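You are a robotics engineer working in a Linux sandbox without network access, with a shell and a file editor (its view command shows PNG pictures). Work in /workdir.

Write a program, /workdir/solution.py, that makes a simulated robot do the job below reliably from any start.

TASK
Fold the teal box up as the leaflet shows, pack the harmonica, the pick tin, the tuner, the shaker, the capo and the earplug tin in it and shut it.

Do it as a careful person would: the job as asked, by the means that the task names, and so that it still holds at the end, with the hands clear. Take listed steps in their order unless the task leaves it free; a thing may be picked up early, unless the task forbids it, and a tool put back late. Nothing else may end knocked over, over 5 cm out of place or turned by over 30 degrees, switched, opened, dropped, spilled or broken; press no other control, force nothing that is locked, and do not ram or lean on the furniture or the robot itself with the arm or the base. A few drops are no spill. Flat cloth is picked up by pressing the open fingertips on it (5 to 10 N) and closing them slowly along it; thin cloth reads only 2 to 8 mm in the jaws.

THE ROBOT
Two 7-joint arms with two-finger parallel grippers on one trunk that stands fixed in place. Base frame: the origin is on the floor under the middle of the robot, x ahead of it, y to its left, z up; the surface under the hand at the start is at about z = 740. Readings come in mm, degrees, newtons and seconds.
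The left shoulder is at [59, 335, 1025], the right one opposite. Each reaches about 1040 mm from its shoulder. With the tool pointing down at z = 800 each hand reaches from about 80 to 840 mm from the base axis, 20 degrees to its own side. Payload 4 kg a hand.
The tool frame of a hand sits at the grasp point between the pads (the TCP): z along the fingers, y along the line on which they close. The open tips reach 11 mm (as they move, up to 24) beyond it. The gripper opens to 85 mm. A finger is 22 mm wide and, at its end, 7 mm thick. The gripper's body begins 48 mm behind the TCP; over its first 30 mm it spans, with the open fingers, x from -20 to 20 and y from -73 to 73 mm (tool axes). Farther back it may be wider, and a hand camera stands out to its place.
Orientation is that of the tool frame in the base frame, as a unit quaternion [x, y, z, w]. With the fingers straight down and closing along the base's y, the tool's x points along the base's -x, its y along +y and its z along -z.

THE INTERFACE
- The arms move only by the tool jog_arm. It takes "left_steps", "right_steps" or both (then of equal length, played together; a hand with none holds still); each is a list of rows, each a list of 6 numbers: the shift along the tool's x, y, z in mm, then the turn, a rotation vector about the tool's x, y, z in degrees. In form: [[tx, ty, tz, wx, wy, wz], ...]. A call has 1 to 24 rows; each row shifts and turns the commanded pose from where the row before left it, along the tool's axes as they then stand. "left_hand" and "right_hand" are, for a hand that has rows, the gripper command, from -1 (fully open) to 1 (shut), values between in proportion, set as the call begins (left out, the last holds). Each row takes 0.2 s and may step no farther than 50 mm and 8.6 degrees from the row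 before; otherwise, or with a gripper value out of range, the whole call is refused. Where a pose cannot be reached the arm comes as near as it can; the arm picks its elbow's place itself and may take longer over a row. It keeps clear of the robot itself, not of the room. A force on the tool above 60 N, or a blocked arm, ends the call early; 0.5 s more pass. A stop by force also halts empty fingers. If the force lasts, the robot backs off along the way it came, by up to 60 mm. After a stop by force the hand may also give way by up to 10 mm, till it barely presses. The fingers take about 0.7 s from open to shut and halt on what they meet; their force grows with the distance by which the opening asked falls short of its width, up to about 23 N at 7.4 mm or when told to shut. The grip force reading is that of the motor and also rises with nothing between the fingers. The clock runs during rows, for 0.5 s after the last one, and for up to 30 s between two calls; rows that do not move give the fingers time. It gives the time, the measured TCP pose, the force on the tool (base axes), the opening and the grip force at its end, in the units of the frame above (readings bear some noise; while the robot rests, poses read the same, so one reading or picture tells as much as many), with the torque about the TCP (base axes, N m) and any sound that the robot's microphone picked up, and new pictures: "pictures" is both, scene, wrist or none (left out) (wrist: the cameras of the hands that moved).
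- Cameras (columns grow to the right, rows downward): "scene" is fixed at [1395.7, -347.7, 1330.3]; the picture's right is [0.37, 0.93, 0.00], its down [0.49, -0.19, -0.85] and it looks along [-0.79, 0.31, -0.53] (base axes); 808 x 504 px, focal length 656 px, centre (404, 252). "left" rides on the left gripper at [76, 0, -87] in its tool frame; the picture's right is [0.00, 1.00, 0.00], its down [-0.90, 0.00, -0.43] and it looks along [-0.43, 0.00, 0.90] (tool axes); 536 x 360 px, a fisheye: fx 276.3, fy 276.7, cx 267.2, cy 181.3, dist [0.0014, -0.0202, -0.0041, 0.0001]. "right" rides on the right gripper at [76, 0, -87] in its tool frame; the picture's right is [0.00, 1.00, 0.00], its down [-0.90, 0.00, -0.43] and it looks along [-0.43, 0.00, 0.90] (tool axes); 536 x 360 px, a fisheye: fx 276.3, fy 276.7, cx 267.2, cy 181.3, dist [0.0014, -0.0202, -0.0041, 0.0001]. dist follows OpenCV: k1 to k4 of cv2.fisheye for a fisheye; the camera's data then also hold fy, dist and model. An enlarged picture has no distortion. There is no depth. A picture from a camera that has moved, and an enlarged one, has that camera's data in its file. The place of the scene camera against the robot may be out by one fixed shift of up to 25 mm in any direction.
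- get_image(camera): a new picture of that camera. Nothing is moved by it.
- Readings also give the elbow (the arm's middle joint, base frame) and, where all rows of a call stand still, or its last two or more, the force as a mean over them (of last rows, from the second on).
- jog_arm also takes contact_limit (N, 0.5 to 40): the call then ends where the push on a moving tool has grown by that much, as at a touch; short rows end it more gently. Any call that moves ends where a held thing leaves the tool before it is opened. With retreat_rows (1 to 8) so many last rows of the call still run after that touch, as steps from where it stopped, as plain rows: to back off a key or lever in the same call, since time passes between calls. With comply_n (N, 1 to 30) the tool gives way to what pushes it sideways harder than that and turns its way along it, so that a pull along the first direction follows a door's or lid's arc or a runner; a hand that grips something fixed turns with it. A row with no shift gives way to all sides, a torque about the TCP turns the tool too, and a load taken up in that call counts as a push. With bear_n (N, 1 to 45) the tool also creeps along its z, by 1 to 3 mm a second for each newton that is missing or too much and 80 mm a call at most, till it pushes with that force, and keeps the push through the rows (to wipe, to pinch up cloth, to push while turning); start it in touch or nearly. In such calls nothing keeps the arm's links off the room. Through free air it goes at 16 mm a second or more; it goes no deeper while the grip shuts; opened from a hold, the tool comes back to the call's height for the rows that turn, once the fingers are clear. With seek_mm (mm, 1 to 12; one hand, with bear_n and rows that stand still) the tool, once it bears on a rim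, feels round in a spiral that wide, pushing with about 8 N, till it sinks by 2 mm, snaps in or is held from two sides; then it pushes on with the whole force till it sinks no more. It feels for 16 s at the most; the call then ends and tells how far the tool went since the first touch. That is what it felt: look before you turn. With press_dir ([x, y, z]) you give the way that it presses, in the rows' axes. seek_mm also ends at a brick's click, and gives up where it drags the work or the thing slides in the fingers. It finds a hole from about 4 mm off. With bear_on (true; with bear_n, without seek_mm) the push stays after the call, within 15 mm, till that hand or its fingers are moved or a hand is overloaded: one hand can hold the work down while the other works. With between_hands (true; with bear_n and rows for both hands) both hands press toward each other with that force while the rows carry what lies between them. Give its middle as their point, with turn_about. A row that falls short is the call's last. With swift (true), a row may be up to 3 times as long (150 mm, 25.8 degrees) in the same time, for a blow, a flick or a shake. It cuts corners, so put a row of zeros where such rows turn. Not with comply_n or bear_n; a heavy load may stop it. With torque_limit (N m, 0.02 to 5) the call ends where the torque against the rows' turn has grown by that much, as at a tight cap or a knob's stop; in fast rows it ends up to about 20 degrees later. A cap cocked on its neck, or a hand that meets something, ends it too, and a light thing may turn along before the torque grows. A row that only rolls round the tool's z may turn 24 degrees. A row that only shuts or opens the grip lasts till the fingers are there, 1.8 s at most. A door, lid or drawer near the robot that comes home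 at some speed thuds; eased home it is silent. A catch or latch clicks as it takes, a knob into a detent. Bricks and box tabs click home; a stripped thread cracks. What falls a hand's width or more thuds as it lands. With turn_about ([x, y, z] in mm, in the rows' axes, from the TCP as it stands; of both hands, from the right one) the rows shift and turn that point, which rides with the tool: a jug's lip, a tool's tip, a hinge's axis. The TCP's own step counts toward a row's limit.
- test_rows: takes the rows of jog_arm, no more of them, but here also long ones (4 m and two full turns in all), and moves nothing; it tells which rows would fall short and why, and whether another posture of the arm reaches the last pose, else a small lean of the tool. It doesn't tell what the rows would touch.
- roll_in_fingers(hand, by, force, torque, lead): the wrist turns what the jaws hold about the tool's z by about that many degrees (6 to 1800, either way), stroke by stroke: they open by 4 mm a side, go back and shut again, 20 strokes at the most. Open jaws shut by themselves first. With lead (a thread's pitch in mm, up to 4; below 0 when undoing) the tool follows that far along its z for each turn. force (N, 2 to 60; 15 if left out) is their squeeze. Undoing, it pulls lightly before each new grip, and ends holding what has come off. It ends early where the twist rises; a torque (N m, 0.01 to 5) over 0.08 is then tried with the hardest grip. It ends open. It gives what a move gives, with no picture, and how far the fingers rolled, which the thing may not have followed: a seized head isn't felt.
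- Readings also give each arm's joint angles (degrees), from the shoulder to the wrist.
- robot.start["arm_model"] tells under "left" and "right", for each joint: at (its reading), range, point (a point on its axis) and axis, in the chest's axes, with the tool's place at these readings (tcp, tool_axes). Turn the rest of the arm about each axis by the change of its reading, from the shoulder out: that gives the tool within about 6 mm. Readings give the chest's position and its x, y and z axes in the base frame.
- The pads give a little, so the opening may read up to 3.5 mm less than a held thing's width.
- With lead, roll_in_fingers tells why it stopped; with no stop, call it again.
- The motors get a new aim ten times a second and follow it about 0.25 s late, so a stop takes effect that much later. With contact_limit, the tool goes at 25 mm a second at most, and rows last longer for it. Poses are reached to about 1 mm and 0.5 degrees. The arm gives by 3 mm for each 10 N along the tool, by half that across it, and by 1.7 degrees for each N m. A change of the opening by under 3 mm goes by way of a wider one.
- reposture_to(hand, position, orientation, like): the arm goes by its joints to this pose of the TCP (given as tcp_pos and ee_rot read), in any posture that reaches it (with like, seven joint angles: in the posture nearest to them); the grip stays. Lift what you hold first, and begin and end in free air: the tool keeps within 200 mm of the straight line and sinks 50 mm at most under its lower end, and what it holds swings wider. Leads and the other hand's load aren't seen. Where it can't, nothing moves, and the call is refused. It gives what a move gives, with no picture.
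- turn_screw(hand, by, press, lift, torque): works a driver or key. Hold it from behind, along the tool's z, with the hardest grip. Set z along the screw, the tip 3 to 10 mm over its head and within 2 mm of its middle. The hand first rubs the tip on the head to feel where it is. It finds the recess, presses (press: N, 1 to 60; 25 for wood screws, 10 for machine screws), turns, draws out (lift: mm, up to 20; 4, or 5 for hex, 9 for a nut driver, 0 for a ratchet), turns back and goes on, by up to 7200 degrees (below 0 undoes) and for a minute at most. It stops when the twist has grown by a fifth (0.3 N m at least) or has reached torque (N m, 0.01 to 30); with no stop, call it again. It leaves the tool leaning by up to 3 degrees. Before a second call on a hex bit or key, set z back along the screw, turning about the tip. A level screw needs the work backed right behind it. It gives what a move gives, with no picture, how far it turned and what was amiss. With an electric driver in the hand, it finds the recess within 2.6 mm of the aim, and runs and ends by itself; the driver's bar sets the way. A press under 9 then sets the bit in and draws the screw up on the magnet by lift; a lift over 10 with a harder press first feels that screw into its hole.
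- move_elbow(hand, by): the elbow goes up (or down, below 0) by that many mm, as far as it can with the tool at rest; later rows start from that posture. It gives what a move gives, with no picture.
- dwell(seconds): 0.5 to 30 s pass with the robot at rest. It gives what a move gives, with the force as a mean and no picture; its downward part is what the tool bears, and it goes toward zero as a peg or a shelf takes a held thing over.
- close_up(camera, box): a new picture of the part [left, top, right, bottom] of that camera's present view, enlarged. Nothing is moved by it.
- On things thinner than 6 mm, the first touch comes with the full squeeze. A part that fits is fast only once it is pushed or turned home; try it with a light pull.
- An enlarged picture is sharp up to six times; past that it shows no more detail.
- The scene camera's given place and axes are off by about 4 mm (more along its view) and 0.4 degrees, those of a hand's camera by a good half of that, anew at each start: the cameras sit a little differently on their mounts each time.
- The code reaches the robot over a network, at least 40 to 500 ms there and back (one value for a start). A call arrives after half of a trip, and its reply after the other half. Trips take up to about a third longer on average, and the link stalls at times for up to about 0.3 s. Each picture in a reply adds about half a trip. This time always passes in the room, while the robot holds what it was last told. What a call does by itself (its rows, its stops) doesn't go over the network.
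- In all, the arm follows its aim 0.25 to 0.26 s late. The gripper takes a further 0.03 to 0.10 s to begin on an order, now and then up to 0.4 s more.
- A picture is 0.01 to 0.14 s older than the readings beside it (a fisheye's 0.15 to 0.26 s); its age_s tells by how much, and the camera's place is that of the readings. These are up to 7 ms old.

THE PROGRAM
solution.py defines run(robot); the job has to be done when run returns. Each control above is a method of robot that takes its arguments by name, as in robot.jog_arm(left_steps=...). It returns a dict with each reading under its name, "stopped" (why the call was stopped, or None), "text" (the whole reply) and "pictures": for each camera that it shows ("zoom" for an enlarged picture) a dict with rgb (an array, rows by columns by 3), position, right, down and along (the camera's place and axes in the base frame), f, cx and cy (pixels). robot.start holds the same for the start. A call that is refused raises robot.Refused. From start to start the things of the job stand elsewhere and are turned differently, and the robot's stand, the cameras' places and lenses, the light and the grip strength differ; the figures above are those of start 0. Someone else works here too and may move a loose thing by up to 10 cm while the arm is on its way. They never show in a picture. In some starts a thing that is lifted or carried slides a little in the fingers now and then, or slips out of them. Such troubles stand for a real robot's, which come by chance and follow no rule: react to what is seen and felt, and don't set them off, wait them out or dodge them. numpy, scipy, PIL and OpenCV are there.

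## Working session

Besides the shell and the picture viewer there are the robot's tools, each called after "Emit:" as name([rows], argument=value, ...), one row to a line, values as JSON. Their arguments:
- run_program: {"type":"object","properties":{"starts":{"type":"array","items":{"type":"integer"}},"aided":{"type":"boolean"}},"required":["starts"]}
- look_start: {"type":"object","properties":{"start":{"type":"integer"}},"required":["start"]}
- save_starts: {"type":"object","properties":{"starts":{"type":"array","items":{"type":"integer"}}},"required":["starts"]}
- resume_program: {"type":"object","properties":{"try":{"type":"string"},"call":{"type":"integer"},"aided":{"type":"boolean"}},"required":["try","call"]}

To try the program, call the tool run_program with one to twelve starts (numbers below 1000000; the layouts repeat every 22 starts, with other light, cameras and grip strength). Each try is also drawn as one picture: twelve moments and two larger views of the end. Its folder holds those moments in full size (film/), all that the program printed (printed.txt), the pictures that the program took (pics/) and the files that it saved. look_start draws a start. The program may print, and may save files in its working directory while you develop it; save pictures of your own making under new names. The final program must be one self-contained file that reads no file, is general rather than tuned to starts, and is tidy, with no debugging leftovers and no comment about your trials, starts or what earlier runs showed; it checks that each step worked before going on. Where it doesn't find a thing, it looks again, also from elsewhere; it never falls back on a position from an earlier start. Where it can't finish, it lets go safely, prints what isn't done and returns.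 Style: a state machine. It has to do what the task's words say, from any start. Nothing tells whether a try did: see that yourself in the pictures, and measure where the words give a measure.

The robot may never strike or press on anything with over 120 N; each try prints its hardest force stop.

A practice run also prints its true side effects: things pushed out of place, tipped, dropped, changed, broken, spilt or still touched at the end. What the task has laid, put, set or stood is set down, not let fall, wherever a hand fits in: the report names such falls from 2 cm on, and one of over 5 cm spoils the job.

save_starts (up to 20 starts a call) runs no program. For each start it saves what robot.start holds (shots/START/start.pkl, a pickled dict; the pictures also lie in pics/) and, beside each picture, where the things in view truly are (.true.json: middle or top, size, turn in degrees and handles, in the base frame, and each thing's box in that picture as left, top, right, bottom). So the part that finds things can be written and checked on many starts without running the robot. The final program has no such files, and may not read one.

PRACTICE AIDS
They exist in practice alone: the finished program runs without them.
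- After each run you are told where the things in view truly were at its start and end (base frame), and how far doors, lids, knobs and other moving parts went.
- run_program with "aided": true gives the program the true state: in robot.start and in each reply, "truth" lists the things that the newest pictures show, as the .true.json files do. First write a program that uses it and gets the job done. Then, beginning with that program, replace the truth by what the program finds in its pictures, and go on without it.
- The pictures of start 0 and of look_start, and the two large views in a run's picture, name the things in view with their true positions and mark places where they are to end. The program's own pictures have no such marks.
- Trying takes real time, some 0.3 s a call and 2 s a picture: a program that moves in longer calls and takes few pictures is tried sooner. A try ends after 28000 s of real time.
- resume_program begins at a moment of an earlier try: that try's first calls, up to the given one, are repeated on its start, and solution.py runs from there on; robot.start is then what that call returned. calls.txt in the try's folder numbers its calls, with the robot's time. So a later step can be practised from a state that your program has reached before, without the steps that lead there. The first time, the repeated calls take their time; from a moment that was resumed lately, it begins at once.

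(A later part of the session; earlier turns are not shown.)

```bash
cd /workdir; cat src/f_plan.py src/i_handle.py
```

```text
# ---------------------------------------------------------------- where things go

WORK_ZONE = mirrored([(40, -215), (160, -135), (185, -20), (178, 215), (95, 300), (20, 330)])
FOOTING = mirrored([(10, -135), (110, -85), (175, 10), (170, 230), (90, 305), (10, 348)])
WRIST_SPOTS = {"left": [(160, 195), (138, 112), (-174, 195)], "right": [(172, 10), (-140, -115)]}
GRID = MAP[::2, ::2]
INSIDE = laid(rectangle(190, 130), 0, 1.5, 0)
Slot = namedtuple("Slot", "u v turn after")
SLOTS = {                       # `after`: the things whose place the fingers could not reach later
    "harmonica": Slot(-67.0, 1.0, 90, set()),
    "pick tin": Slot(57.4, -22.5, 90, set()),
    "earplug tin": Slot(59.5, 29.6, 90, set()),
    "capo": Slot(-8.0, -32.4, 0, set()),
    "shaker": Slot(-21.8, 17.5, 90, {"harmonica", "capo"}),
    "tuner": Slot(17.2, 24.5, 90, {"shaker", "pick tin", "earplug tin"}),
}


def choose_place(table, things, arms):
    """Where to fold the box: on the free table, within reach of both hands, with few things in the way."""
    options = []
    for yaw in range(-60, 61, 5):
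        room = table.margin(GRID[..., None, :] + laid(FOOTING, 0, 0, yaw)).min(-1)
        for arm in arms:
            wrists = GRID[..., None, :] + laid(WRIST_SPOTS[arm.name], 0, 0, yaw)
            stretch = np.linalg.norm(wrists - arm.shoulder[:2], axis=-1)
            room = np.minimum(room, np.minimum(REACH[1] - stretch.max(-1), stretch.min(-1) - REACH[0]))
        crowd = sum(gap_between(laid(WORK_ZONE, 0, 0, yaw), thing.outline(), GRID) < 0 for thing in things)
        cost = 10 * (-room).clip(0) - 0.5 * room.clip(0, 12) + 6 * crowd + abs(yaw) + 0.1 * abs(GRID[..., 0] - 530)
        options.append((cost.min(), (*GRID.reshape(-1, 2)[cost.argmin()], yaw)))
    return vec(*min(options)[1])


def lengthwise(thing):
    return thing.name == "tuner"


def grip_width(thing):
    return thing.size[0 if lengthwise(thing) else 1]


def grip_turn(thing):
    """The hand's heading, taken from the thing's long axis."""
    return 90 * lengthwise(thing)


def finger_outline(thing, place, play):
    """What the fingers cover when they stand around a thing with that much play."""
    return laid(rectangle(24, grip_width(thing) + play + 12), *place[:2], place[2] + grip_turn(thing))


def grip_pose(arm, thing, place, foot):
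    """The hand upright around a thing, with the wrist turned the shorter way."""
    outward = bearing(place[:2] - arm.shoulder[:2])
    heading = outward + wrap(place[2] + grip_turn(thing) - outward, 180)
    return pose_at(vec(*place[:2], TABLE + foot + 7.5), pointing(heading), (0, 0, tip_length(grip_width(thing))))


def clearance(outline, obstacles, shifts=(0, 0)):
    return np.min([gap_between(outline, obstacle, shifts) for obstacle in obstacles], 0)


def within_reach(arm, spots):
    stretch = np.linalg.norm(spots - arm.shoulder[:2], axis=-1)
    return (stretch > REACH[0] + 15) & (stretch < REACH[1] - 20)


def plan_nudge(thing, obstacles):
    """The shortest stroke that makes room for the fingers around a thing."""
    strokes = np.vstack([circle(2 * length) for length in range(5, 41, 3)])
    gaps = [clearance(outline, obstacles, strokes) for outline in (thing.outline(), finger_outline(thing, thing.place, 14))]
    return strokes[np.argmax(np.min(gaps, 0).clip(max=2) - 0.03 * np.linalg.norm(strokes, axis=1))]


def plan_stroke(thing, obstacles, table, arms):
    """The next straight stroke that slides a thing, around the obstacles, to where it can be picked up."""
    room = np.minimum(clearance(rectangle(1, 1), obstacles, GRID), table.margin(GRID) - 15)
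    radius = np.hypot(*thing.size[:2]) / 2
    goal = (room > max(radius, 42) + 8) & np.any([within_reach(arm, GRID) for arm in arms], 0)
    toll = 0.3 * (radius + 6 - room).clip(0)
    to_go = np.where(goal, 0.0, 1e4)
    for _ in range(130):
        nearer = ndimage.grey_erosion(to_go, structure=-np.hypot(*np.mgrid[-1:2, -1:2]))
        to_go = np.minimum(to_go, nearer + toll)
    strokes = np.vstack([laid(circle(2 * length), 0, 0, turn) for length in range(15, 111, 5) for turn in (0, 7.5)])
    cells = (thing.place[:2] + np.linspace(0, 1, 12)[:, None, None] * strokes - GRID[0, 0]) / (2 * CELL)
    tolls, rest = (ndimage.map_coordinates(chart, cells.transpose(2, 0, 1), order=1, mode="nearest")
                   for chart in (toll, to_go))
    return strokes[np.argmin(np.linalg.norm(strokes, axis=1) / (2 * CELL) * (0.8 + tolls.mean(0)) + rest[-1])]
# ---------------------------------------------------------------- moving the things

Grasp = namedtuple("Grasp", "arm pose opening")
HOLD_FOR_SLIDING = Hold("left", vec(0, 210, CARD), pointing(0, 10, 90), 30, -60)


def in_box(cell, thing):
    return cell.box.locked and gap_between(laid(INSIDE, *cell.box.place), thing.outline()) < -12


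def beneath(cell, thing):
    """The packed things on which a fallen thing lies."""
    return [other for other in map(cell.things.get, cell.packed - {thing.name})
            if gap_between(other.outline(), thing.outline()) < -5]


def obstacles_for(cell, thing, inside, ignored=()):
    """The outlines that a thing and the fingers around it have to keep clear of."""
    if inside:
        parts = [laid(rectangle(*size), u, v, 0) for size, u, v in (
            ((20, 170), 102, 0), ((20, 170), -102, 0), ((220, 20), 0, -71), ((220, 20), 0, 74))]
        parts = [laid(part, *cell.box.place) for part in parts]
    else:
        parts = cell.box.outlines(margin=20, above=12)
    return parts + [other.outline() for other in cell.things.values() if other is not thing and other not in ignored]


def plan_grasp(cell, thing, arms):
    """The hand, pose and opening that take a thing from above with room for the fingers, or None."""
    inside, under = in_box(cell, thing), beneath(cell, thing)
    obstacles, options = obstacles_for(cell, thing, inside, under), []
    for arm, yaw, play in itertools.product(arms, range(0, 180, 15) if thing.round else thing.place[2:], (24, 14, 8)):
        place = vec(*thing.place[:2], yaw)
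        pose = grip_pose(arm, thing, place, 20 if under else CARD * inside)
        gap = clearance(finger_outline(thing, place, play), obstacles)
        if gap > -1 and arm.reaches(pose):
            merit = play + min(gap, 8) - abs(arm.stretch(pose) - 430) / 60 - arm.twist(pose) / 60
            options.append((merit, Grasp(arm, pose, grip_width(thing) + play)))
    return max(options, key=lambda option: option[0], default=(0, None))[1]


def slide_pose(arm, thing, lean):
    """The hand leaning out from its shoulder: around a round thing, or with its fingertips on any other."""
    outward = bearing(thing.middle - arm.shoulder)
    axes = pointing(outward, lean, outward + 180)
    if thing.round:
        return pose_at(vec(*thing.place[:2], TABLE + 8), axes, (-6, 0, tip_length(thing.size[0])))
    return pose_at(thing.middle + thing.size[2] / 2 * Z, axes, LEADING_EDGE)


def next_stroke(cell, thing):
    """The stroke that brings a thing nearer to where it can be picked up."""
    obstacles = obstacles_for(cell, thing, in_box(cell, thing))
    if clearance(thing.outline(), cell.box.outlines()) < -15:
        return vec(*plan_nudge(thing, obstacles), 0)
    return vec(*plan_stroke(thing, obstacles + cell.box.outlines(), cell.table, cell.arms), 0)


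def slide(cell, thing, stroke):
    """Slides a thing by one stroke, unless it turns out to lie elsewhere. The box is kept from going along."""
    arms = sorted(cell.arms, key=lambda arm: norm(thing.middle + stroke / 2 - arm.shoulder))
    ways = [(arm, lean) for limit in (REACH[1], FULL_STRETCH) for lean in range(10, 66, 5)
            for arm in ([cell.right] if in_box(cell, thing) else arms)
            if all(arm.reaches(shifted(slide_pose(arm, thing, lean), shift), limit) for shift in (0, stroke))]
    if not ways:
        raise Failed(f"the {thing.name} is out of reach")
    arm, lean = ways[0]
    by_box = clearance(thing.outline(), cell.box.outlines()) < 35
    cell.rest(cell.other(arm), thing)
    if in_box(cell, thing):
        cell.hold(HOLD_FOR_SLIDING)
    arm.travel(shifted(slide_pose(arm, thing, lean), 50 * Z), travel_height(cell, arm, thing), opening=70)
    if recheck(cell, arm, thing, 16, 45) < 30:
        arm.follow([shifted(slide_pose(arm, thing, lean), (40 if by_box else 22) * Z)], wait=0.4)
        arm.arrive()
        if recheck(cell, arm, thing) < 8:
            drag(cell, arm, thing, slide_pose(arm, thing, lean), stroke)
            arm.sync()
            arm.shift((70 if by_box else 40) * Z, step=15, wait=0.2)
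    cell.release()
    if by_box:
        cell.look()


def drag(cell, arm, thing, pose, stroke):
    """Draws a round thing between the fingers if there is room, and any other under the fingertips."""
    if thing.round and not in_box(cell, thing):
        if not take_hold(Grasp(arm, pose, thing.size[0] + 16), thing):
            return
        arm.shift(stroke + Z, step=10)
        arm.grip(thing.size[0] + 14)
    else:
        arm.grip(0)
        if arm.follow([shifted(pose, (18 if thing.round else 7) * Z - 2 * unit(stroke))], contact_limit=10):
            return
        arm.press(6, arm.plumb(), wait=1.0)
        arm.press(6, arm.plumb(), [shifted(arm.aim, stroke)], step=7)
    thing.place = thing.place + stroke


def travel_height(cell, arm, thing):
    return 60 if norm((arm.pose.place - thing.middle)[:2]) < 50 else max(130, cell.box.height + 55)


def take_hold(grasp, thing):
    """Comes down around a thing and shuts the fingers. Tells whether they hold it."""
    arm, pose, opening = grasp
    arm.sync()
    if not arm.follow([shifted(pose, thing.size[2] * Z), pose], opening=opening, contact_limit=8):
        arm.grip(0)
        for thing.size in (thing.size, thing.rolled, thing.size):
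            if -4.5 < arm.opening - grip_width(thing) < 2.5:
                return True
        arm.grip(opening)
    return False


def pick_up(cell, thing, arms):
    """Takes a thing up, by one of `arms` if possible, first sliding it to a better spot if need be. Gives the hand."""
    misses = 0
    for _ in range(14):
        grasp = plan_grasp(cell, thing, arms) or plan_grasp(cell, thing, cell.arms)
        if not grasp:
            slide(cell, thing, next_stroke(cell, thing))
            continue
        arm = grasp.arm
        cell.rest(cell.other(arm), thing)
        arm.travel(shifted(grasp.pose, 60 * Z), travel_height(cell, arm, thing), opening=grasp.opening)
        if recheck(cell, arm, thing, 16, 45) > 30 or not (grasp := plan_grasp(cell, thing, [arm])):
            continue
        arm.travel(shifted(grasp.pose, (thing.size[2] + 4) * Z), 0, step=20, opening=grasp.opening)
        if recheck(cell, arm, thing) > 6 or not (grasp := plan_grasp(cell, thing, [arm])):
            continue
        if take_hold(grasp, thing):
            arm.load = thing, grasp.pose
            arm.shift(12 * Z, step=6)
            return arm
        arm.shift(60 * Z, step=20)
        misses += 1
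        if misses == 3:
            break
    raise Failed(f"the {thing.name} could not be picked up")


def way_down(cell, thing, pose):
    """A sideways offset with which the thick part of the fingers passes the rim of the box."""
    across = pose.axes[:, 1]
    ends = [cell.box.local(pose.place + s * (grip_width(thing) / 2 + 14) * across)[:2] for s in (-1, 1)]
    gaps = [gap_between(rectangle(0.1, 0.1), INSIDE, end) for end in ends]
    return (np.clip(gaps[0] + 8, 0, 7) - np.clip(gaps[1] + 8, 0, 7)) * across


def set_down(cell, arm, thing, place, foot):
    """Carries the held thing to a place, allowing for how it sits in the fingers, and lets go once it stands."""
    pose = grip_pose(arm, thing, place, foot)
    aside = way_down(cell, thing, pose) if foot else 0
    arm.travel(shifted(pose, aside + 28 * Z), CARRY if cell.box.height > 20 else 65, step=25)
    held = Thing(thing.name, (*arm.pose.place[:2], place[2]), thing.size, foot + 28).fit([cell.view(arm.name)], 12, 2)
    if arm.opening < grip_width(thing) - 6:
        raise Failed(f"the {thing.name} slipped out of the fingers")
    if held.seen:
        pose = shifted(pose, -pose.axes[:, 0] * ((held.middle - arm.pose.place) @ pose.axes[:, 0]))
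    arm.sync()
    if not arm.follow([shifted(pose, aside + height * Z) for height in (26, 4)], contact_limit=10):
        arm.follow([shifted(pose, height * Z) for height in (3, -1.5)], contact_limit=10)
    if arm.pose.place[2] > pose.place[2] + 12:
        raise Failed(f"the {thing.name} met something on its way down")
    arm.load = None
    for opening in arm.opening + vec(-2, 4):    # opened in one go, the fingers would flick the neighbours away
        arm.grip(opening)
    thing.place, thing.foot = place, foot
    arm.follow([shifted(pose, 16 * Z), shifted(pose, aside + 30 * Z), shifted(pose, aside + 70 * Z)], step=15)
    arm.shift(25 * Z, opening=70, wait=0.4)
    if recheck(cell, arm, thing) > 12:
        raise Failed(f"the {thing.name} did not stay where it was put")


def sweep(cell):
    """The outlines that the blank covers on its way to where it is folded, and the zone of that work."""
    start = vec(*cell.box.place)
    way = [laid(FLAT_OUTLINE, *(start + k * (cell.place - start))) for k in np.linspace(0.15, 0.9, 7)]
    return way + [laid(WORK_ZONE, *cell.place)]


def parking_place(cell, arms, thing):
    """The nearest place out of the way that all of `arms` reach, with its cost."""
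    others = [other.outline() for other in cell.things.values() if other is not thing]
    keep_off, options = sweep(cell) + [laid(FLAT_OUTLINE, *cell.box.place)], []
    reached = np.all([within_reach(arm, GRID) for arm in arms], 0)
    spots = GRID[reached & (cell.table.margin(GRID) > 25) & (cell.table.margin(GRID + (0, 55)) > 0)]
    for yaw in range(0, 180, 15):
        outline = thing.outline((0, 0, yaw))
        lack = ((20 - cell.table.margin(spots[:, None] + outline).min(1)).clip(0)
                + (8 - clearance(outline, keep_off, spots)).clip(0) + (26 - clearance(outline, others, spots)).clip(0))
        cost = np.linalg.norm(spots - thing.place[:2], axis=1) + 0.3 * abs(wrap(yaw - thing.place[2], 180)) + 40 * lack
        options.append((cost.min(), (*spots[cost.argmin()], yaw)))
    return min(options)


def in_the_way(cell):
    return [thing for name, thing in cell.things.items()
            if name not in cell.packed and clearance(thing.outline(), sweep(cell)) < 1]


def make_room(cell):
    for _ in range(2 * len(KINDS)):
        if not in_the_way(cell):
            return
        moves = [(parking_place(cell, [arm], thing)[0] + 0.1 * norm(thing.middle - arm.shoulder)
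                  + 1000 * (not plan_grasp(cell, thing, [arm])), thing, arm)
                 for thing in in_the_way(cell) for arm in cell.arms]
        _, thing, arm = min(moves, key=lambda move: move[0])
        arm = pick_up(cell, thing, [arm])
        set_down(cell, arm, thing, vec(*parking_place(cell, [arm], thing)[1]), 0)
    raise Failed("things still lie in the way")


def clear_again(cell):
    look_again(cell)
    make_room(cell)


def free_slot(cell, thing):
    """The thing's own place in the box or, if something lies there, the nearest free one."""
    u, v, turn, _ = SLOTS[thing.name]
    shifts = corners_of(range(-150, 151, 2), range(-100, 101, 2))
    shifts = shifts[(abs(shifts + (u, v)) < (75, 45)).all(1)]
    spots, obstacles, options = laid(shifts + (u, v), *cell.box.place), obstacles_for(cell, thing, True), []
    for extra in (0, 90):
        place = (0, 0, cell.box["yaw"] + turn + extra)
        gap = np.minimum(clearance(thing.outline(place), obstacles, spots) - 2,
                         clearance(finger_outline(thing, place, 6), obstacles, spots))
        cost = np.linalg.norm(shifts, axis=1) + extra / 3 + 5 * (-gap).clip(0) ** 2
        options.append((cost.min(), gap[cost.argmin()], (*spots[cost.argmin()], place[2])))
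    _, gap, place = min(options)
    if gap < -3:
        raise Failed(f"there is no room in the box for the {thing.name}")
    return vec(*place)


def pack(cell):
    cell.release()
    while ready := [cell.things[name] for name in SLOTS if name not in cell.packed and SLOTS[name].after <= cell.packed]:
        thing = min(ready, key=lambda thing: (not plan_grasp(cell, thing, cell.arms), thing.place[0]))
        slot = free_slot(cell, thing)
        able = [arm for arm in cell.arms if arm.reaches(grip_pose(arm, thing, slot, CARD))]
        arm = pick_up(cell, thing, able)
        if arm not in able:
            set_down(cell, arm, thing, vec(*parking_place(cell, cell.arms, thing)[1]), 0)
            arm = pick_up(cell, thing, able)
        arm.travel(shifted(grip_pose(arm, thing, free_slot(cell, thing), CARD), 60 * Z), CARRY, step=25)
        cell.look()
        set_down(cell, arm, thing, free_slot(cell, thing), CARD)
        cell.look()
        cell.packed.add(thing.name)
    check_packing(cell)


def overhang(cell, thing):
    """How far, and which way, a packed thing reaches to where the lid's wings and flap come down."""
    corners = cell.box.local(np.insert(thing.outline(), 2, TABLE, axis=1))
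    return cell.box.axes @ ((corners.min(0) + (86, 56, 1)).clip(max=0) + (corners.max(0) - (85, 68, 1)).clip(0))


def check_packing(cell):
    """Sees that all the things lie in the box, and slides any that would be in the lid's way."""
    for _ in range(6):
        cell.rest(cell.left)
        cell.approach(cell.right, (-60, 0, 120), pointing(0), opening=85)
        views = [cell.view("right")]
        cell.packed = {name for name, thing in cell.things.items()
                       if (thing.fit(views, 8, 9).seen or thing.fit(views, 32, 45).seen) and in_box(cell, thing)}
        if len(cell.packed) < len(KINDS):
            raise Failed("not to be seen in the box: " + ", ".join(KINDS.keys() - cell.packed))
        thing = max(cell.things.values(), key=lambda thing: norm(overhang(cell, thing)))
        excess = overhang(cell, thing)
        if not excess.any():
            return
        slide(cell, thing, -excess - 6 * unit(excess))
    cell.packed.remove(thing.name)
    raise Failed(f"the {thing.name} lies in the lid's way")
```

```bash
cd /workdir; cat src/a_base.py src/e_arm.py src/g_cell.py src/h_find.py src/l_machine.py
```

```text
"""Folds the teal box, packs six small things in it and shuts it.

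Lengths are in mm, angles in degrees, forces in N. The box frame has its origin on the table under
the middle of the box's floor: u runs across the box, v toward the lid and w up.
"""
import itertools
import re
from collections import Counter, namedtuple

import cv2
import numpy as np
from scipy import ndimage
from scipy.spatial.transform import Rotation

TABLE = 740.0
X, Y, Z = np.eye(3)


class Failed(Exception):
    """A step did not have the effect that it should have had."""


# ---------------------------------------------------------------- geometry

def vec(*parts):
    return np.array(parts, float)


def norm(v):
    return float(np.linalg.norm(v))


def unit(v):
    return np.asarray(v, float) / norm(v)


def cos_sin(angle):
    return np.cos(np.radians(angle)), np.sin(np.radians(angle))


def wrap(angle, period=360.0):
    return (angle + period / 2) % period - period / 2


def bearing(v):
    return float(np.degrees(np.arctan2(v[1], v[0])))


def turned(rotvec):
    return Rotation.from_rotvec(rotvec, degrees=True).as_matrix()


def rotvec_of(matrix):
    return Rotation.from_matrix(matrix).as_rotvec(degrees=True)


def pointing(heading, lean=0.0, toward=0.0):
    """Tool axes: fingers down, camera on the side `heading`, body leant over to the side `toward`."""
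    return turned(turned(toward * Z) @ Y * lean) @ turned(heading * Z) @ np.diag([1.0, -1.0, -1.0])


def tip_length(opening):
    """How far the fingertips reach beyond the TCP."""
    return float(np.interp(opening, [0, 20, 43, 65, 85], [24, 23.6, 21.5, 17.3, 11]))


TIP = (0, 0, tip_length(0))
LEADING_EDGE = (-11, 0, TIP[2])     # the edge of the shut fingertips that faces away from the camera
Pose = namedtuple("Pose", "place axes")


def pose_at(point, axes, part=TIP):
    """The pose of the TCP that brings `part`, a point in tool axes, to `point`."""
    return Pose(np.asarray(point, float) - axes @ vec(*part), axes)


def shifted(pose, shift):
    return Pose(pose.place + shift, pose.axes)


def rectangle(length, width):
    return np.array([(1, 1), (-1, 1), (-1, -1), (1, -1)]) * vec(length, width) / 2


def circle(diameter):
    return np.c_[cos_sin(np.arange(0, 360, 15))] * diameter / 2


def mirrored(half):
    """An outline that is symmetric in u, from its half."""
    return np.array(half + [(-u, v) for u, v in half[::-1]], float)


def laid(outline, x, y, yaw):
    """A flat outline, turned by yaw and moved to (x, y)."""
    c, s = cos_sin(yaw)
    return np.asarray(outline, float) @ np.array([[c, s], [-s, c]]) + (x, y)


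def gap_between(a, b, shifts=(0, 0)):
    """The gap between two convex outlines, below 0 if they overlap, for each shift of the first."""
    edges = np.vstack([a - np.roll(a, 1, 0), b - np.roll(b, 1, 0)])
    normals = edges[:, ::-1] * (1, -1) / np.linalg.norm(edges, axis=1, keepdims=True)
    pa, pb, moved = a @ normals.T, b @ normals.T, np.asarray(shifts) @ normals.T
    return np.maximum(pa.min(0) - pb.max(0) + moved, pb.min(0) - pa.max(0) - moved).max(-1)
# ---------------------------------------------------------------- arms

MAX_ROWS = 24
WRIST = 310.0                   # from the wrist's centre to the TCP
REACH = (290.0, 712.0)          # workable distances from the shoulder to the wrist's centre
FULL_STRETCH = 728.0


class Arm:
    """One arm. `aim` is the pose that it was last told to take."""

    def __init__(self, robot, readings, name):
        self.robot, self.readings, self.name = robot, readings, name
        self.side = 1 if name == "left" else -1
        self.shoulder = vec(59, 335 * self.side, 1025)
        self.aim = self.pose
        self.load = None        # the thing that it holds, and the pose in which it took it

    @property
    def pose(self):
        axes = Rotation.from_quat(self.readings[self.name + "_ee_rot"]).as_matrix()
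        return Pose(vec(*self.readings[self.name + "_tcp_pos"]), axes)

    @property
    def elbow(self):
        return vec(*self.readings[self.name + "_elbow"])

    @property
    def force(self):
        return vec(*self.readings[self.name + "_contact_force"])

    @property
    def opening(self):
        return self.readings[self.name + "_gripper_width"]

    def height_of(self, part):
        """How high over the table a point of the tool is."""
        place, axes = self.pose
        return (place + axes @ part)[2] - TABLE

    def call(self, control, **arguments):
        reply = getattr(self.robot, control)(**arguments)
        self.readings.update(reply)
        return reply

    def sync(self):
        self.aim = self.pose

    def blocks(self):
        """Convex blocks that enclose the arm, from the fingers to the shoulder."""
        place, axes = self.pose
        joints = place - WRIST * axes[:, 2], self.elbow, self.shoulder
        cube = corners_of(*[(-45, 45)] * 3)
        links = [np.vstack([start + cube, end + cube]) for start, end in zip(joints, joints[1:])]
        return [place + block @ axes.T for block in hand_blocks(self.opening)] + links

    def stretch(self, pose):
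        return norm(pose.place - WRIST * pose.axes[:, 2] - self.shoulder)

    def drawn_in(self, pose):
        """The pose, moved level toward the shoulder as far as the arm's length asks."""
        x, y, z = pose.place - WRIST * pose.axes[:, 2] - self.shoulder
        excess = np.hypot(x, y) - np.sqrt(max(FULL_STRETCH ** 2 - z ** 2, 0))
        return shifted(pose, -max(excess, 0) * unit((x, y, 0)))

    def split(self, pose):
        """A pose's lean (a rotation vector) and heading, the latter within the last joint's range."""
        across = np.cross(-Z, pose.axes[:, 2])
        lean = across / max(norm(across), 1e-9) * np.degrees(np.arctan2(norm(across), -pose.axes[2, 2]))
        outward = bearing(pose.place - self.shoulder)
        return lean, outward + wrap(bearing(turned(-lean) @ pose.axes[:, 0]) - outward)

    def twist(self, pose):
        return abs(self.split(pose)[1] - bearing(pose.place - self.shoulder))

    def reaches(self, pose, limit=REACH[1]):
        return REACH[0] < self.stretch(pose) < limit and self.twist(pose) < 135

    def divide(self, poses, step, turn):
        """The way through the poses, in steps of one row each."""
        way = []
        for start, end in zip([self.aim, *poses], poses):
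            shift, spin = end.place - start.place, rotvec_of(start.axes.T @ end.axes)
            count = max(1, int(np.ceil(max(norm(shift) / step, norm(spin) / turn))))
            way += [Pose(start.place + k * shift, start.axes @ turned(k * spin)) for k in np.arange(1, count + 1) / count]
        return way

    def rows_for(self, way):
        rows = [np.r_[(end.place - start.place) @ start.axes, rotvec_of(start.axes.T @ end.axes)].tolist()
                for start, end in zip([self.aim, *way], way)]
        self.aim = way[-1]
        return {self.name + "_steps": rows}

    def follow(self, poses, step=45, turn=8, opening=None, wait=0.0, **options):
        """Goes through the poses and waits there. Tells whether a contact limit ended the move.

        Card that slides between the fingers is reported as a lost load; that does not end the move.
        """
        way = self.divide(poses, step, turn) + [[self.aim, *poses][-1]] * round(wait / 0.2)
        if opening is not None:
            options[self.name + "_hand"] = float(np.clip(1 - opening / 42.5, -1, 1))
        slips = 0
        while way and slips < 12:
            stopped = self.call("jog_arm", **self.rows_for(way[:MAX_ROWS]), **options)["stopped"]
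            if not stopped:
                way = way[MAX_ROWS:]
                continue
            self.sync()
            row = re.search(r"row (\d+).*held thing", stopped)
            if row and not self.load:
                way, slips = way[min(int(row[1]), len(way)) - 1:], slips + 1
            elif "contact_limit" in options and not row:
                return True
            else:
                raise Failed(f"the {self.name} hand {stopped}")
        return False

    def shift(self, by, **options):
        return self.follow([self.drawn_in(shifted(self.aim, by))], **options)

    def grip(self, opening):
        self.follow([], opening=opening, wait=0.2)

    def settle(self, pose, within=0.7):
        """Goes to a pose in free air and takes out what the arm falls short by."""
        self.follow([pose], wait=0.2)
        for _ in range(2):
            self.sync()
            if norm(self.aim.place - pose.place) < within:
                break
            self.follow([pose], wait=0.2)
        self.sync()

    def travel(self, pose, height=110, via=(), step=45, **options):
        """Goes up, over the points `via` and down to a pose, with the TCP at least `height` over the table."""
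        if self.side * (self.elbow - self.shoulder)[1] > 85:
            self.raise_elbow()
        self.sync()
        stops = np.array([vec(*p[:2], max(p[2], TABLE + height)) for p in (self.aim.place, *via, pose.place)])
        marks = np.r_[0, (np.linalg.norm(np.diff(stops, axis=0), axis=1) + 0.01).cumsum()]
        (lean0, heading0), (lean1, heading1) = self.split(self.aim), self.split(pose)
        count = int(max(marks[-1] / step, np.hypot(norm(lean1 - lean0), heading1 - heading0) / 7.5)) + 1
        way = [Pose(vec(*(np.interp(k * marks[-1], marks, column) for column in stops.T)),
                    turned(lean0 + k * (lean1 - lean0)) @ pointing(heading0 + k * (heading1 - heading0)))
               for k in np.linspace(0, 1, count + 1)]
        self.follow([self.drawn_in(stop) for stop in (*way, pose)], step, wait=0.2, **options)
        self.arrive()

    def arrive(self):
        """Lets the hand come to rest, which takes longer when the arm is nearly straight."""
        if self.stretch(self.aim) > REACH[1] - 25 or norm(self.pose.place - self.aim.place) > 5:
            self.follow([], wait=1.0)
        if norm(self.pose.place - self.aim.place) > 12:
            raise Failed(f"the {self.name} hand fell short of its aim")

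    def raise_elbow(self):
        """Swings the elbow back up if it has sunk to one side."""
        place, axes = self.pose
        axis, upper = unit(place - WRIST * axes[:, 2] - self.shoulder), self.elbow - self.shoulder
        spoke = upper - (upper @ axis) * axis
        sunk = norm(spoke) * norm(axis[:2]) - spoke[2]
        if sunk > 25:
            self.call("move_elbow", hand=self.name, by=float(sunk - 8))

    def reposture(self, pose):
        """Goes to a pose with the elbow up and the last joint near the middle of its range."""
        swing = -self.side * bearing(pose.place - self.shoulder)
        self.call("reposture_to", hand=self.name, position=pose.place.tolist(),
                  orientation=Rotation.from_matrix(pose.axes).as_quat().tolist(), like=[swing, 25, 0, 80, 0, 60, 0])
        self.sync()

    def press(self, force, direction, poses=(), **options):
        """Pushes in a direction (base axes) with a set force, while going through the poses."""
        along = (self.aim.axes.T @ unit(direction)).tolist()
        return self.follow(poses, bear_n=force, press_dir=along, **options)

    def ease_off(self, rise):
        """Ends a downward push, by which the arm has given, and then goes up."""
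        self.sync()
        self.shift(-np.clip(0.75 * self.force[2], 8, 35) * self.plumb(), step=8)
        self.shift(rise * Z, wait=0.2)
        self.sync()

    def plumb(self):
        """The way to push for a force straight down: the arm gives more across itself than along."""
        return unit(-Z + 0.33 * unit((self.shoulder - self.aim.place) * (1, 1, 0)))


def move_together(ways, **options):
    """Moves both hands at once. `ways` gives each arm as many poses, a short step apart."""
    one, other = ways
    reply = one.call("jog_arm", **one.rows_for(ways[one]), **other.rows_for(ways[other]), **options)
    for arm in ways:
        arm.sync()
    if reply["stopped"]:
        raise Failed(f"the hands {reply['stopped']}")
# ---------------------------------------------------------------- the robot at its table

CARRY = 94                      # the TCP's height at which a held thing passes over the box's walls
Hold = namedtuple("Hold", "hand point axes force away")     # `away`: the v at which the other hand waits


class Cell:
    """The robot and what it knows of the table, the box and the things."""

    def __init__(self, robot):
        self.robot, self.readings = robot, dict(robot.start)
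        self.arms = self.left, self.right = [Arm(robot, self.readings, name) for name in ("left", "right")]
        self.mounts = {camera: np.zeros(6) for camera in ("left", "right", "scene")}
        self.box = self.table = None
        self.scene = None       # a whole view of the scene camera, if that camera is of use
        self.place = None       # where the box is to be folded
        self.holding = None     # how a hand now holds the box down
        self.things, self.packed = {}, set()

    def other(self, arm):
        return self.left if arm is self.right else self.right

    def view(self, camera, frame=None):
        """A new picture, or an enlarged part of one, with the arms masked out."""
        if frame is None:
            picture = self.robot.get_image(camera=camera)["pictures"][camera]
        else:
            picture = self.robot.close_up(camera=camera, box=frame)["pictures"]["zoom"]
        blocks = [block for arm in self.arms for block in arm.blocks()[:4 if arm.name == camera else None]]
        return View(picture, self.mounts[camera], blocks)

    def scene_view(self):
        """The part of the scene camera's view that holds the box."""
        points = self.box.point(corners_of((-150, 150), (-180, 300), (0, self.box.height + 30)))
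        pixels = self.scene.project(points).clip(0, self.scene.rgb.shape[1::-1])
        frame = np.r_[pixels.min(0), pixels.max(0)].astype(int).tolist()
        return self.view("scene", frame if np.ptp(pixels, axis=0).min() > 30 else None)

    def look(self, *changed, reach=24):
        """Brings the box's place and folds up to date; the folds `changed` may have moved far."""
        views = ([self.scene_view()] if self.scene else []) + [self.view(arm.name) for arm in self.arms]
        if not self.track(views, changed, reach):
            raise Failed("the box is not where it was")

    def track(self, views, changed, reach):
        """Follows the box in the views; the packed things go with it."""
        x, y, yaw = self.box.place
        found = self.box.track(views, changed, reach)
        for thing in map(self.things.get, self.packed):
            turn = self.box["yaw"] - yaw
            thing.place = vec(*laid(thing.place[:2] - (x, y), *self.box.place[:2], turn), thing.place[2] + turn)
        return found

    @property
    def midline(self):
        return 0.0 if self.place is None else self.place[1] + 60

    def rest(self, arm, thing=None):
        """Takes a hand out of the other one's way, and away from the thing which that one goes for."""
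        place = vec(470, self.midline - 50 + 315 * arm.side, TABLE + 370)
        if thing and norm((thing.middle - place)[:2]) < 160:
            place[:2] = 330, 320 * arm.side
        if norm(arm.pose.place - place) > 20:
            arm.travel(Pose(place, pointing(0, 10, 180)), 150)

    def approach(self, arm, point, axes, part=TIP, **options):
        """Brings a hand to a point in the box frame, around the hand that holds the box."""
        start, via = self.box.local(arm.pose.place), []
        if self.holding and abs(start[0] - point[0]) > 70:
            lane = self.holding.point[1] + 115 * arm.side
            via = [self.box.point((u, lane, 0)) for u, v, _ in (start, point) if (lane - v) * arm.side > 0]
        arm.travel(self.box.pose(point, axes, part), max(110, self.box.height + 55), via, **options)

    def trace(self, arm, points, axes, part=TIP, step=12, **options):
        """Leads a part of the hand through points in the box frame."""
        return arm.follow([self.box.pose(point, axes, part) for point in points], step, **options)

    def descend(self, arm, point, axes, part=TIP):
        """Comes down on a free spot beside the box, feeling for anything that lies there."""
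        self.approach(arm, (*point[:2], max(point[2], 28)), axes, part, opening=0)
        if point[2] < 24 and self.trace(arm, [point], axes, part, contact_limit=6):
            raise Failed("something lies where the fingers have to go")

    def hold(self, hold):
        """Pins the box down with one hand. Gives the other hand."""
        arm = getattr(self, hold.hand)
        if self.holding is not hold:
            self.release()
            self.approach(self.other(arm), (0, hold.away, 120), pointing(0), opening=0)
            self.approach(arm, hold.point + 25 * Z, hold.axes, opening=0)
            arm.settle(self.box.pose(hold.point + 6 * Z, hold.axes), within=1.5)
            arm.press(hold.force, arm.plumb() + 0.17 * (hold.point[2] > CARD) * self.box.axes @ Y, wait=1.2, bear_on=True)
            arm.sync()
            self.holding = hold
            if arm.force[2] < 0.5 * hold.force:
                raise Failed(f"the {arm.name} hand does not bear on the box")
            self.look()
        return self.other(arm)

    @property
    def holder(self):
        return self.holding and getattr(self, self.holding.hand)

    def release(self):
        if self.holding:
            arm, self.holding = self.holder, None
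            arm.ease_off(50)

    def let_go(self, arm):
        """Puts back what a hand carries and lifts it clear."""
        arm.sync()
        if arm.load:
            (thing, pose), arm.load = arm.load, None
            if arm.opening > 10:
                arm.travel(shifted(pose, 25 * Z), CARRY, step=25)
                arm.follow([pose], contact_limit=10)
            thing.place = vec(*arm.pose.place[:2], thing.place[2])
        if arm is self.holder:
            self.release()
        if arm.aim.place[2] < TABLE + 200:
            if 4 < arm.opening < 70:
                arm.grip(arm.opening + 10)
            arm.shift(-40 * arm.aim.axes[:, 2], step=10)
            arm.raise_elbow()
            arm.shift(130 * Z, step=25)
        arm.raise_elbow()
# ---------------------------------------------------------------- finding the box and the things

STATIONS = [(430, 170, 390, 10), (680, 150, 390, 32), (560, 130, 300, 5), (340, 150, 300, 0)]  # x, y, height, lean


def tour(cell):
    """Looks over the table from one station after the other.

    From the second on, it gives the scene view that the arms block least, and all the hands' views so far.
    """
    scenes, views = [], []
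    for x, y, height, lean in STATIONS:
        for arm in sorted(cell.arms, key=lambda arm: arm.side * (arm.pose.place[1] - cell.midline)):
            place = vec(x, cell.midline - lean + arm.side * y, TABLE + height)
            arm.travel(Pose(place, pointing(0, lean, 180)), 280, opening=85)
        scenes.append(cell.view("scene"))
        views += [cell.view(arm.name) for arm in cell.arms]
        if len(scenes) > 1:
            yield [max(scenes, key=lambda view: view.clear.sum()), *views]


def calibrate(cell, views):
    """Fits the cameras' mounts to the flat blank, seen by each hand from three sides."""
    box, cell.scene = cell.box, views[0]
    scenes, views = views[:1], views[1:]
    for arm in cell.arms:
        cell.rest(cell.other(arm))
        for heading, height in ((-80, 170), (0, 260), (80, 170)):
            arm.travel(Pose(vec(min(box["x"], 600) - 20, box["y"] + 50, TABLE + height), pointing(heading, 15, 180)), 150)
            views.append(cell.view(arm.name))
        scenes.append(cell.scene_view())
    cell.rest(arm)
    scenes.append(cell.scene_view())
    box.fit(views + scenes, spans=(24, 12, 8, 4, 2, 2), calibrate=True)
    if box.fit(scenes, spans=[2]) < 0.6:
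        cell.scene = None
    if box.fit(views, spans=(4, 2)) < 0.6:
        raise Failed("the blank's edges do not fit the pictures")


def search_area(cell, taken):
    """The map of where a thing can lie: on the table, within reach, and not where the things `taken` lie."""
    nearest = np.min([np.linalg.norm(MAP - arm.shoulder[:2], axis=2) for arm in cell.arms], 0)
    area = (cell.table.margin(MAP) > -8) & (nearest < FULL_STRETCH + WRIST + 30)
    for thing in taken:
        if thing.name not in cell.packed:
            area &= gap_between(rectangle(1, 1), thing.outline(), MAP) > 2
    return area


def spot_things(cell, views):
    """Finds the things that are not packed yet. Tells whether the views show them all."""
    found = []
    for name in sorted(KINDS.keys() - cell.packed, key=lambda name: (name == "harmonica", name == "shaker", name)):
        thing = find_thing(name, views, search_area(cell, found), cell.box, cell.things.get(name))
        if thing:
            found.append(thing)
            cell.things[name] = thing
    return len(found) + len(cell.packed) == len(KINDS)


def recheck(cell, arm, thing, reach=12, swing=18):
    """Looks at a thing from the hand over it. Gives how far it lies from where it was thought to be."""
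    before = thing.place
    if thing.fit([cell.view(arm.name)], reach, swing).seen and norm(thing.place[:2] - before[:2]) <= reach:
        return norm(thing.place[:2] - before[:2]) + 0.5 * abs(wrap(thing.place[2] - before[2], 180))
    others = [other for other in cell.things.values() if other is not thing]
    area, views = search_area(cell, others) & (np.linalg.norm(MAP - before[:2], axis=2) < 170), []
    for rise in (-110 * arm.aim.axes[:, 2], 70 * Z - 60 * unit(arm.aim.axes[:, 0] * (1, 1, 0))):
        arm.shift(rise, opening=85, wait=0.4)
        views.append(cell.view(arm.name))
    found = find_thing(thing.name, views, area, cell.box, thing)
    if not found:
        raise Failed(f"the {thing.name} is not where it was")
    thing.place, thing.size = found.place, found.size
    return np.inf


def survey(cell):
    for arm in cell.arms[::-1]:
        arm.sync()
        arm.shift((TABLE + 380 - arm.aim.place[2]) * Z)
        arm.reposture(Pose(vec(430, 170 * arm.side, TABLE + 390), pointing(0, 10, 180)))
    for views in tour(cell):
        cell.box = find_blank(views[1:])
        if cell.box:
            cell.box.fit(views[1:], spans=(14, 8, 4))
            cell.box.fit(views, spans=(24, 12, 8, 4), calibrate=True)
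            cell.table = Table(views, cell.box)
            if len(cell.table.borders) >= 3 and spot_things(cell, views):
                cell.place = choose_place(cell.table, cell.things.values(), cell.arms)
                return calibrate(cell, views)
    raise Failed("the blank, the table's edges or some of the things are not to be seen")


def look_again(cell):
    for views in tour(cell):
        if cell.track(views, cell.box.loose, 24) and spot_things(cell, views):
            return
    raise Failed("the box or some of the things are not to be seen")
# ---------------------------------------------------------------- the state machine

State = namedtuple("State", "work goal following recovery")
STATES = {
    "survey": State(survey, "find the box and the things", "make room", None),
    "make room": State(make_room, "move things out of the way", "centre", "look again"),
    "centre": State(centre, "slide the blank within reach", "sides", "clear again"),
    "sides": State(sides, "fold the sides up", "ears", "clear again"),
    "ears": State(ears, "fold the ears in", "front wall", "clear again"),
    "front wall": State(front_wall, "roll the front wall over the ears", "lid flaps", "clear again"),
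    "lid flaps": State(lid_flaps, "fold the lid's wings and flap", "pack", "clear again"),
    "pack": State(pack, "pack the things", "shut", "look again"),
    "shut": State(shut, "shut the lid", "done", "look again"),
    "look again": State(look_again, "find the box and the things again", None, None),
    "clear again": State(clear_again, "make room again", None, None),
}
ATTEMPTS = 5


def let_go(cell):
    """Takes both hands clear, the one that holds the box last."""
    for arm in sorted(cell.arms, key=lambda arm: arm is cell.holder):
        for _ in range(2):
            try:
                cell.let_go(arm)
                break
            except (Failed, cell.robot.Refused) as trouble:
                print(f"While letting go: {trouble}.")


def run_from(cell, state):
    """Runs the states in turn. A recovery state leads back to the state that failed."""
    pending, failures = state, Counter()
    while state != "done":
        try:
            STATES[state].work(cell)
            state = pending = STATES[state].following or pending
        except (Failed, cell.robot.Refused) as trouble:
            print(f"Trying to {STATES[state].goal}: {trouble}.")
            let_go(cell)
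            failures[state] += 1
            if failures[state] == ATTEMPTS:
                break
            state = STATES[state].recovery or state
    return pending


def run(robot):
    state = run_from(Cell(robot), "survey")
    if state == "done":
        print("The box is folded, packed and shut.")
    while state != "done":
        print(f"Not done: {STATES[state].goal}.")
        state = STATES[state].following
```

```bash
cd /workdir; cat dev/f.sh; grep -n FAILED runs/050_start*/log.txt; ls runs/050_start164
```

```text
#!/bin/bash
# f.sh RUN from to : compact log lines
awk -v a=$2 -v b=$3 '{n=substr($1,2)+0} n>=a&&n<=b' /workdir/runs/$1/log.txt | sed -E 's/ e \[[^]]*\]//g; s/; the commanded.*//; s/ +/ /g' | cut -c1-${4:-150}
runs/050_start164/log.txt:491:[558 915s] FAILED pack the tuner met something on its way down
runs/050_start166/log.txt:497:[558 925s] FAILED pack the shaker met something on its way down
runs/050_start166/log.txt:536:[593 991s] FAILED pack the shaker met something on its way down
runs/050_start167/log.txt:441:[506 918s] FAILED pack the right hand fell short of its aim
runs/050_start173/log.txt:430:[490 872s] FAILED pack the right hand stopped in row 8 (right hand): the held thing left the tool; the commanded pose is now the measured one
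runs/050_start174/log.txt:494:[559 849s] FAILED pack the tuner met something on its way down
calls.txt
dbg.pkl
film
film.png
log.txt
pics
printed.txt
solution.py
```

```bash
cd /workdir; dev/f.sh 050_start164 525 560 190; echo; dev/f.sh 050_start166 545 560 190; echo;  dev/f.sh 050_start166 586 594 190; echo; dev/f.sh 050_start174 550 560 190
```

```text
[525 870s] . pack/pick_up/take_hold R tip [192.9 -39.7 6.5] F [-0.5 0. 0.3] g 56 
[526 871s] . pack/pick_up/take_hold/grip R tip [193. -39.7 7.1] F [-0. -0.6 -0.6] g 32 
[527 872s] . pack/pick_up/shift R tip [192.9 -39.5 19.5] F [ 0.9 0.1 -0.4] g 32 
[528 878s] . pack/travel R tip [-21.2 19.5 68.4] F [ 0.6 -0.9 0.6] g 32 
[529 879s] . pack/travel R tip [-21.4 19.4 68.5] F [ 0.3 -0.4 -0.2] g 32 
[532 879s] LOOK pack/look/track v151 [] True q 0.82 0.2s fw=90 wt=90 iw=90 f=49 ns=90 nfe=90 nbe=87 nW=94 fs=90 ffe=90 fbe=88 fW=97(96) x=536 y=-78
[533 882s] . pack/set_down/travel R tip [-21.1 19.9 36.9] F [-0.4 -0.7 0. ] g 32 
[534 882s] fit pack/set_down v154 shaker [515.9 -57.6 -86.7] 0.52 err [-0.1 0.4] 3 z [769.0, 791.0] tilt 0
[535 884s] . pack/set_down R tip [-21.7 18.8 13.1] F [ 0.4 -0.3 -0.7] g 32 
[536 886s] . pack/set_down R tip [-21.6 19. 10.1] F [-0.9 -0.2 4.5] g 32 
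[537 888s] . pack/set_down/grip R tip [-21.8 18.9 10. ] F [ 1. -1.4 0. ] g 32 
[538 889s] . pack/set_down/grip R tip [-21.8 18.9 10. ] F [ 1.1 0.2 -0.2] g 37 
[539 891s] . pack/set_down R tip [-22.4 18.3 79.7] F [0.3 0.8 0.3] g 37 
[540 892s] . pack/set_down/shift R tip [-22.7 18.8 104.6] F [1.1 0.1 1.1] g 70 
[541 892s] fit pack/set_down/recheck v155 shaker [514.1 -60.7 -89.8] 0.84 err [-0.9 -1.7] 0 z [743.0, 764.0] tilt 0
[544 892s] LOOK pack/look/track v156 [] True q 0.83 0.2s fw=90 wt=90 iw=90 f=50 ns=90 nfe=90 nbe=87 nW=95 fs=90 ffe=90 fbe=88 fW=98 x=536 y=-78
[545 898s] . pack/pick_up/travel R tip [-222.2 -18.3 64.6] F [-0.1 0.2 0.4] g 72 
[546 898s] fit pack/pick_up/recheck v159 tuner [315. -95. -88.9] 0.81 err [0. 0.] 1 z [740.0, 762.0] tilt 0
[547 900s] . pack/pick_up/travel R tip [-221.4 -15.2 28.1] F [-0.1 0.1 -0.9] g 72 
[548 900s] fit pack/pick_up/recheck v160 tuner [314. -95. -90.] 0.85 err [-1. 0.] 0 z [740.0, 762.0] tilt 0
[549 902s] . pack/pick_up/take_hold R tip [-223.3 -17.6 4.4] F [-0.1 -0.7 0.6] g 72 
[550 904s] . pack/pick_up/take_hold/grip R tip [-223.1 -17.3 4.4] F [ 0.2 0.3 -0.8] g 48 
[551 906s] . pack/pick_up/shift R tip [-222.7 -16.7 15.9] F [-0. -0.1 0. ] g 48 
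[552 909s] . pack/travel R tip [15.6 24.9 67.9] F [-0.5 -0.1 0.2] g 48 
[555 909s] LOOK pack/look/track v161 [] True q 0.86 0.2s fw=90 wt=90 iw=90 f=50 ns=90 nfe=90 nbe=86 nW=95 fs=90 ffe=90 fbe=87 fW=97 x=537 y=-77
[556 912s] . pack/set_down/travel R tip [14.6 21. 35.7] F [ 0.4 0.5 -0.2] g 48 
[557 912s] fit pack/set_down v164 tuner [551.5 -56.2 89.1] 0.73 err [-1.5 -0.2] -1 z [771.0, 794.0] tilt 0
[558 915s] . pack/set_down R tip [15.3 20.3 24.6] F [-0.2 0.4 -0.4] g 48 
[558 915s] FAILED pack the tuner met something on its way down
[559 918s] . let_go/travel R tip [-224.5 -16. 30.5] F [ 0.3 0.2 -0.3] g 48 
[560 920s] . let_go R tip [-222.6 -16.8 4.8] F [-0.1 -0.5 0. ] g 48 

[545 906s] . pack/pick_up/travel L tip [186.8 82.9 30.8] F [-0.1 0.1 -0.7] g 56 
[546 908s] . pack/pick_up/travel/arrive L tip [186.9 83. 30.9] F [-0.5 1. 0.1] g 56 
[547 908s] fit pack/pick_up/recheck v156 shaker [704.6 90.9 65.2] 0.74 err [-0.4 -0.1] 0 z [740.0, 761.0] tilt 0
[548 910s] . pack/pick_up/take_hold L tip [188.4 84.4 6.6] F [-0.1 -0.4 0.4] g 56 
[549 912s] . pack/pick_up/take_hold/grip L tip [188.4 84.8 6.8] F [-0.8 0.3 0.1] g 32 
[550 913s] . pack/pick_up/shift L tip [188.8 85.8 17.8] F [-0.1 0.1 -0.3] g 32 
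[551 918s] . pack/travel L tip [-12.3 21. 70.9] F [-0. 0.3 -0.4] g 32 
[552 920s] . pack/travel L tip [-21.5 17.7 69.7] F [-1. -0.2 -0.2] g 32 
[555 920s] LOOK pack/look/track v157 [] True q 0.71 0.2s fw=90 wt=90(87) iw=90(92) f=51 ns=90 nfe=90 nbe=88 nW=92 fs=90 ffe=90 fbe=86 fW=97 x=508 y=30 yaw=-7
[556 923s] . pack/set_down/travel L tip [-21.2 19.4 37.4] F [-0.1 -0. 0. ] g 32 
[557 923s] fit pack/set_down v160 shaker [488.4 55.1 84.5] 0.43 err [-0.6 3.1] 1 z [771.0, 792.0] tilt 1
[558 925s] . pack/set_down L tip [-22.1 13.4 27.4] F [ 0.4 -0.1 0.5] g 32 
[558 925s] FAILED pack the shaker met something on its way down
[559 931s] . let_go/travel L tip [189.4 83.3 70.4] F [1. 0.6 0. ] g 32 
[560 932s] . let_go/travel L tip [188.2 83.5 31.1] F [ 0.3 -0.9 0. ] g 32 

[586 984s] . pack/travel L tip [-12.8 20.2 70.1] F [-1. -0.7 -0.7] g 32 
[587 985s] . pack/travel L tip [-22.8 16.9 68.2] F [-0.6 0.4 -0.6] g 32 
[590 985s] LOOK pack/look/track v169 [] True q 0.71 0.2s fw=90 wt=90(87) iw=90(92) f=52 ns=90 nfe=90 nbe=89 nW=92 fs=90 ffe=90 fbe=87 fW=98 x=508 y=31 yaw=-7
[591 988s] . pack/set_down/travel L tip [-20.9 18.6 38.3] F [-0.2 -0.6 -0.5] g 32 
[592 988s] fit pack/set_down v172 shaker [489.1 54.9 84.1] 0.45 err [0.1 3.9] 1 z [772.0, 793.0] tilt 0
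[593 991s] . pack/set_down L tip [-20.9 12.7 26.9] F [ 0. -1.1 -0.6] g 32 
[593 991s] FAILED pack the shaker met something on its way down
[594 996s] . let_go/travel L tip [186.2 84.5 69.1] F [-0.3 -0.1 -0.3] g 32 

[550 838s] . pack/pick_up/take_hold R tip [-212. 108.9 3.5] F [0. 0.4 0.4] g 73 
[551 840s] . pack/pick_up/take_hold/grip R tip [-212.2 108.7 3.2] F [-0.5 -0.4 0.4] g 48 
[552 840s] . pack/pick_up/shift R tip [-211.6 109. 16.3] F [-0.1 -0.3 -0.2] g 48 
[553 844s] . pack/travel R tip [13.6 23.3 67. ] F [-0.3 0. -0.2] g 48 
[556 844s] LOOK pack/look/track v162 [] True q 0.87 0.2s fw=90 wt=90(88) iw=90 f=50 ns=90 nfe=90 nbe=84(87) nW=95(93) fs=90 ffe=90 fbe=87 fW=97 x=542 y=-76 yaw=2
[557 847s] . pack/set_down/travel R tip [16. 20.5 35.5] F [ 0.5 -0.3 -0.6] g 48 
[558 847s] fit pack/set_down v165 tuner [556.6 -56. -87.2] 0.73 err [-0.4 -1. ] 1 z [772.0, 794.0] tilt 0
[559 849s] . pack/set_down R tip [16.1 20.7 24.3] F [ 0. 0.7 -1.3] g 48 
[559 849s] FAILED pack the tuner met something on its way down
[560 853s] . let_go/travel R tip [-212.7 109.1 30. ] F [ 0.5 0.4 -0.7] g 48 
```

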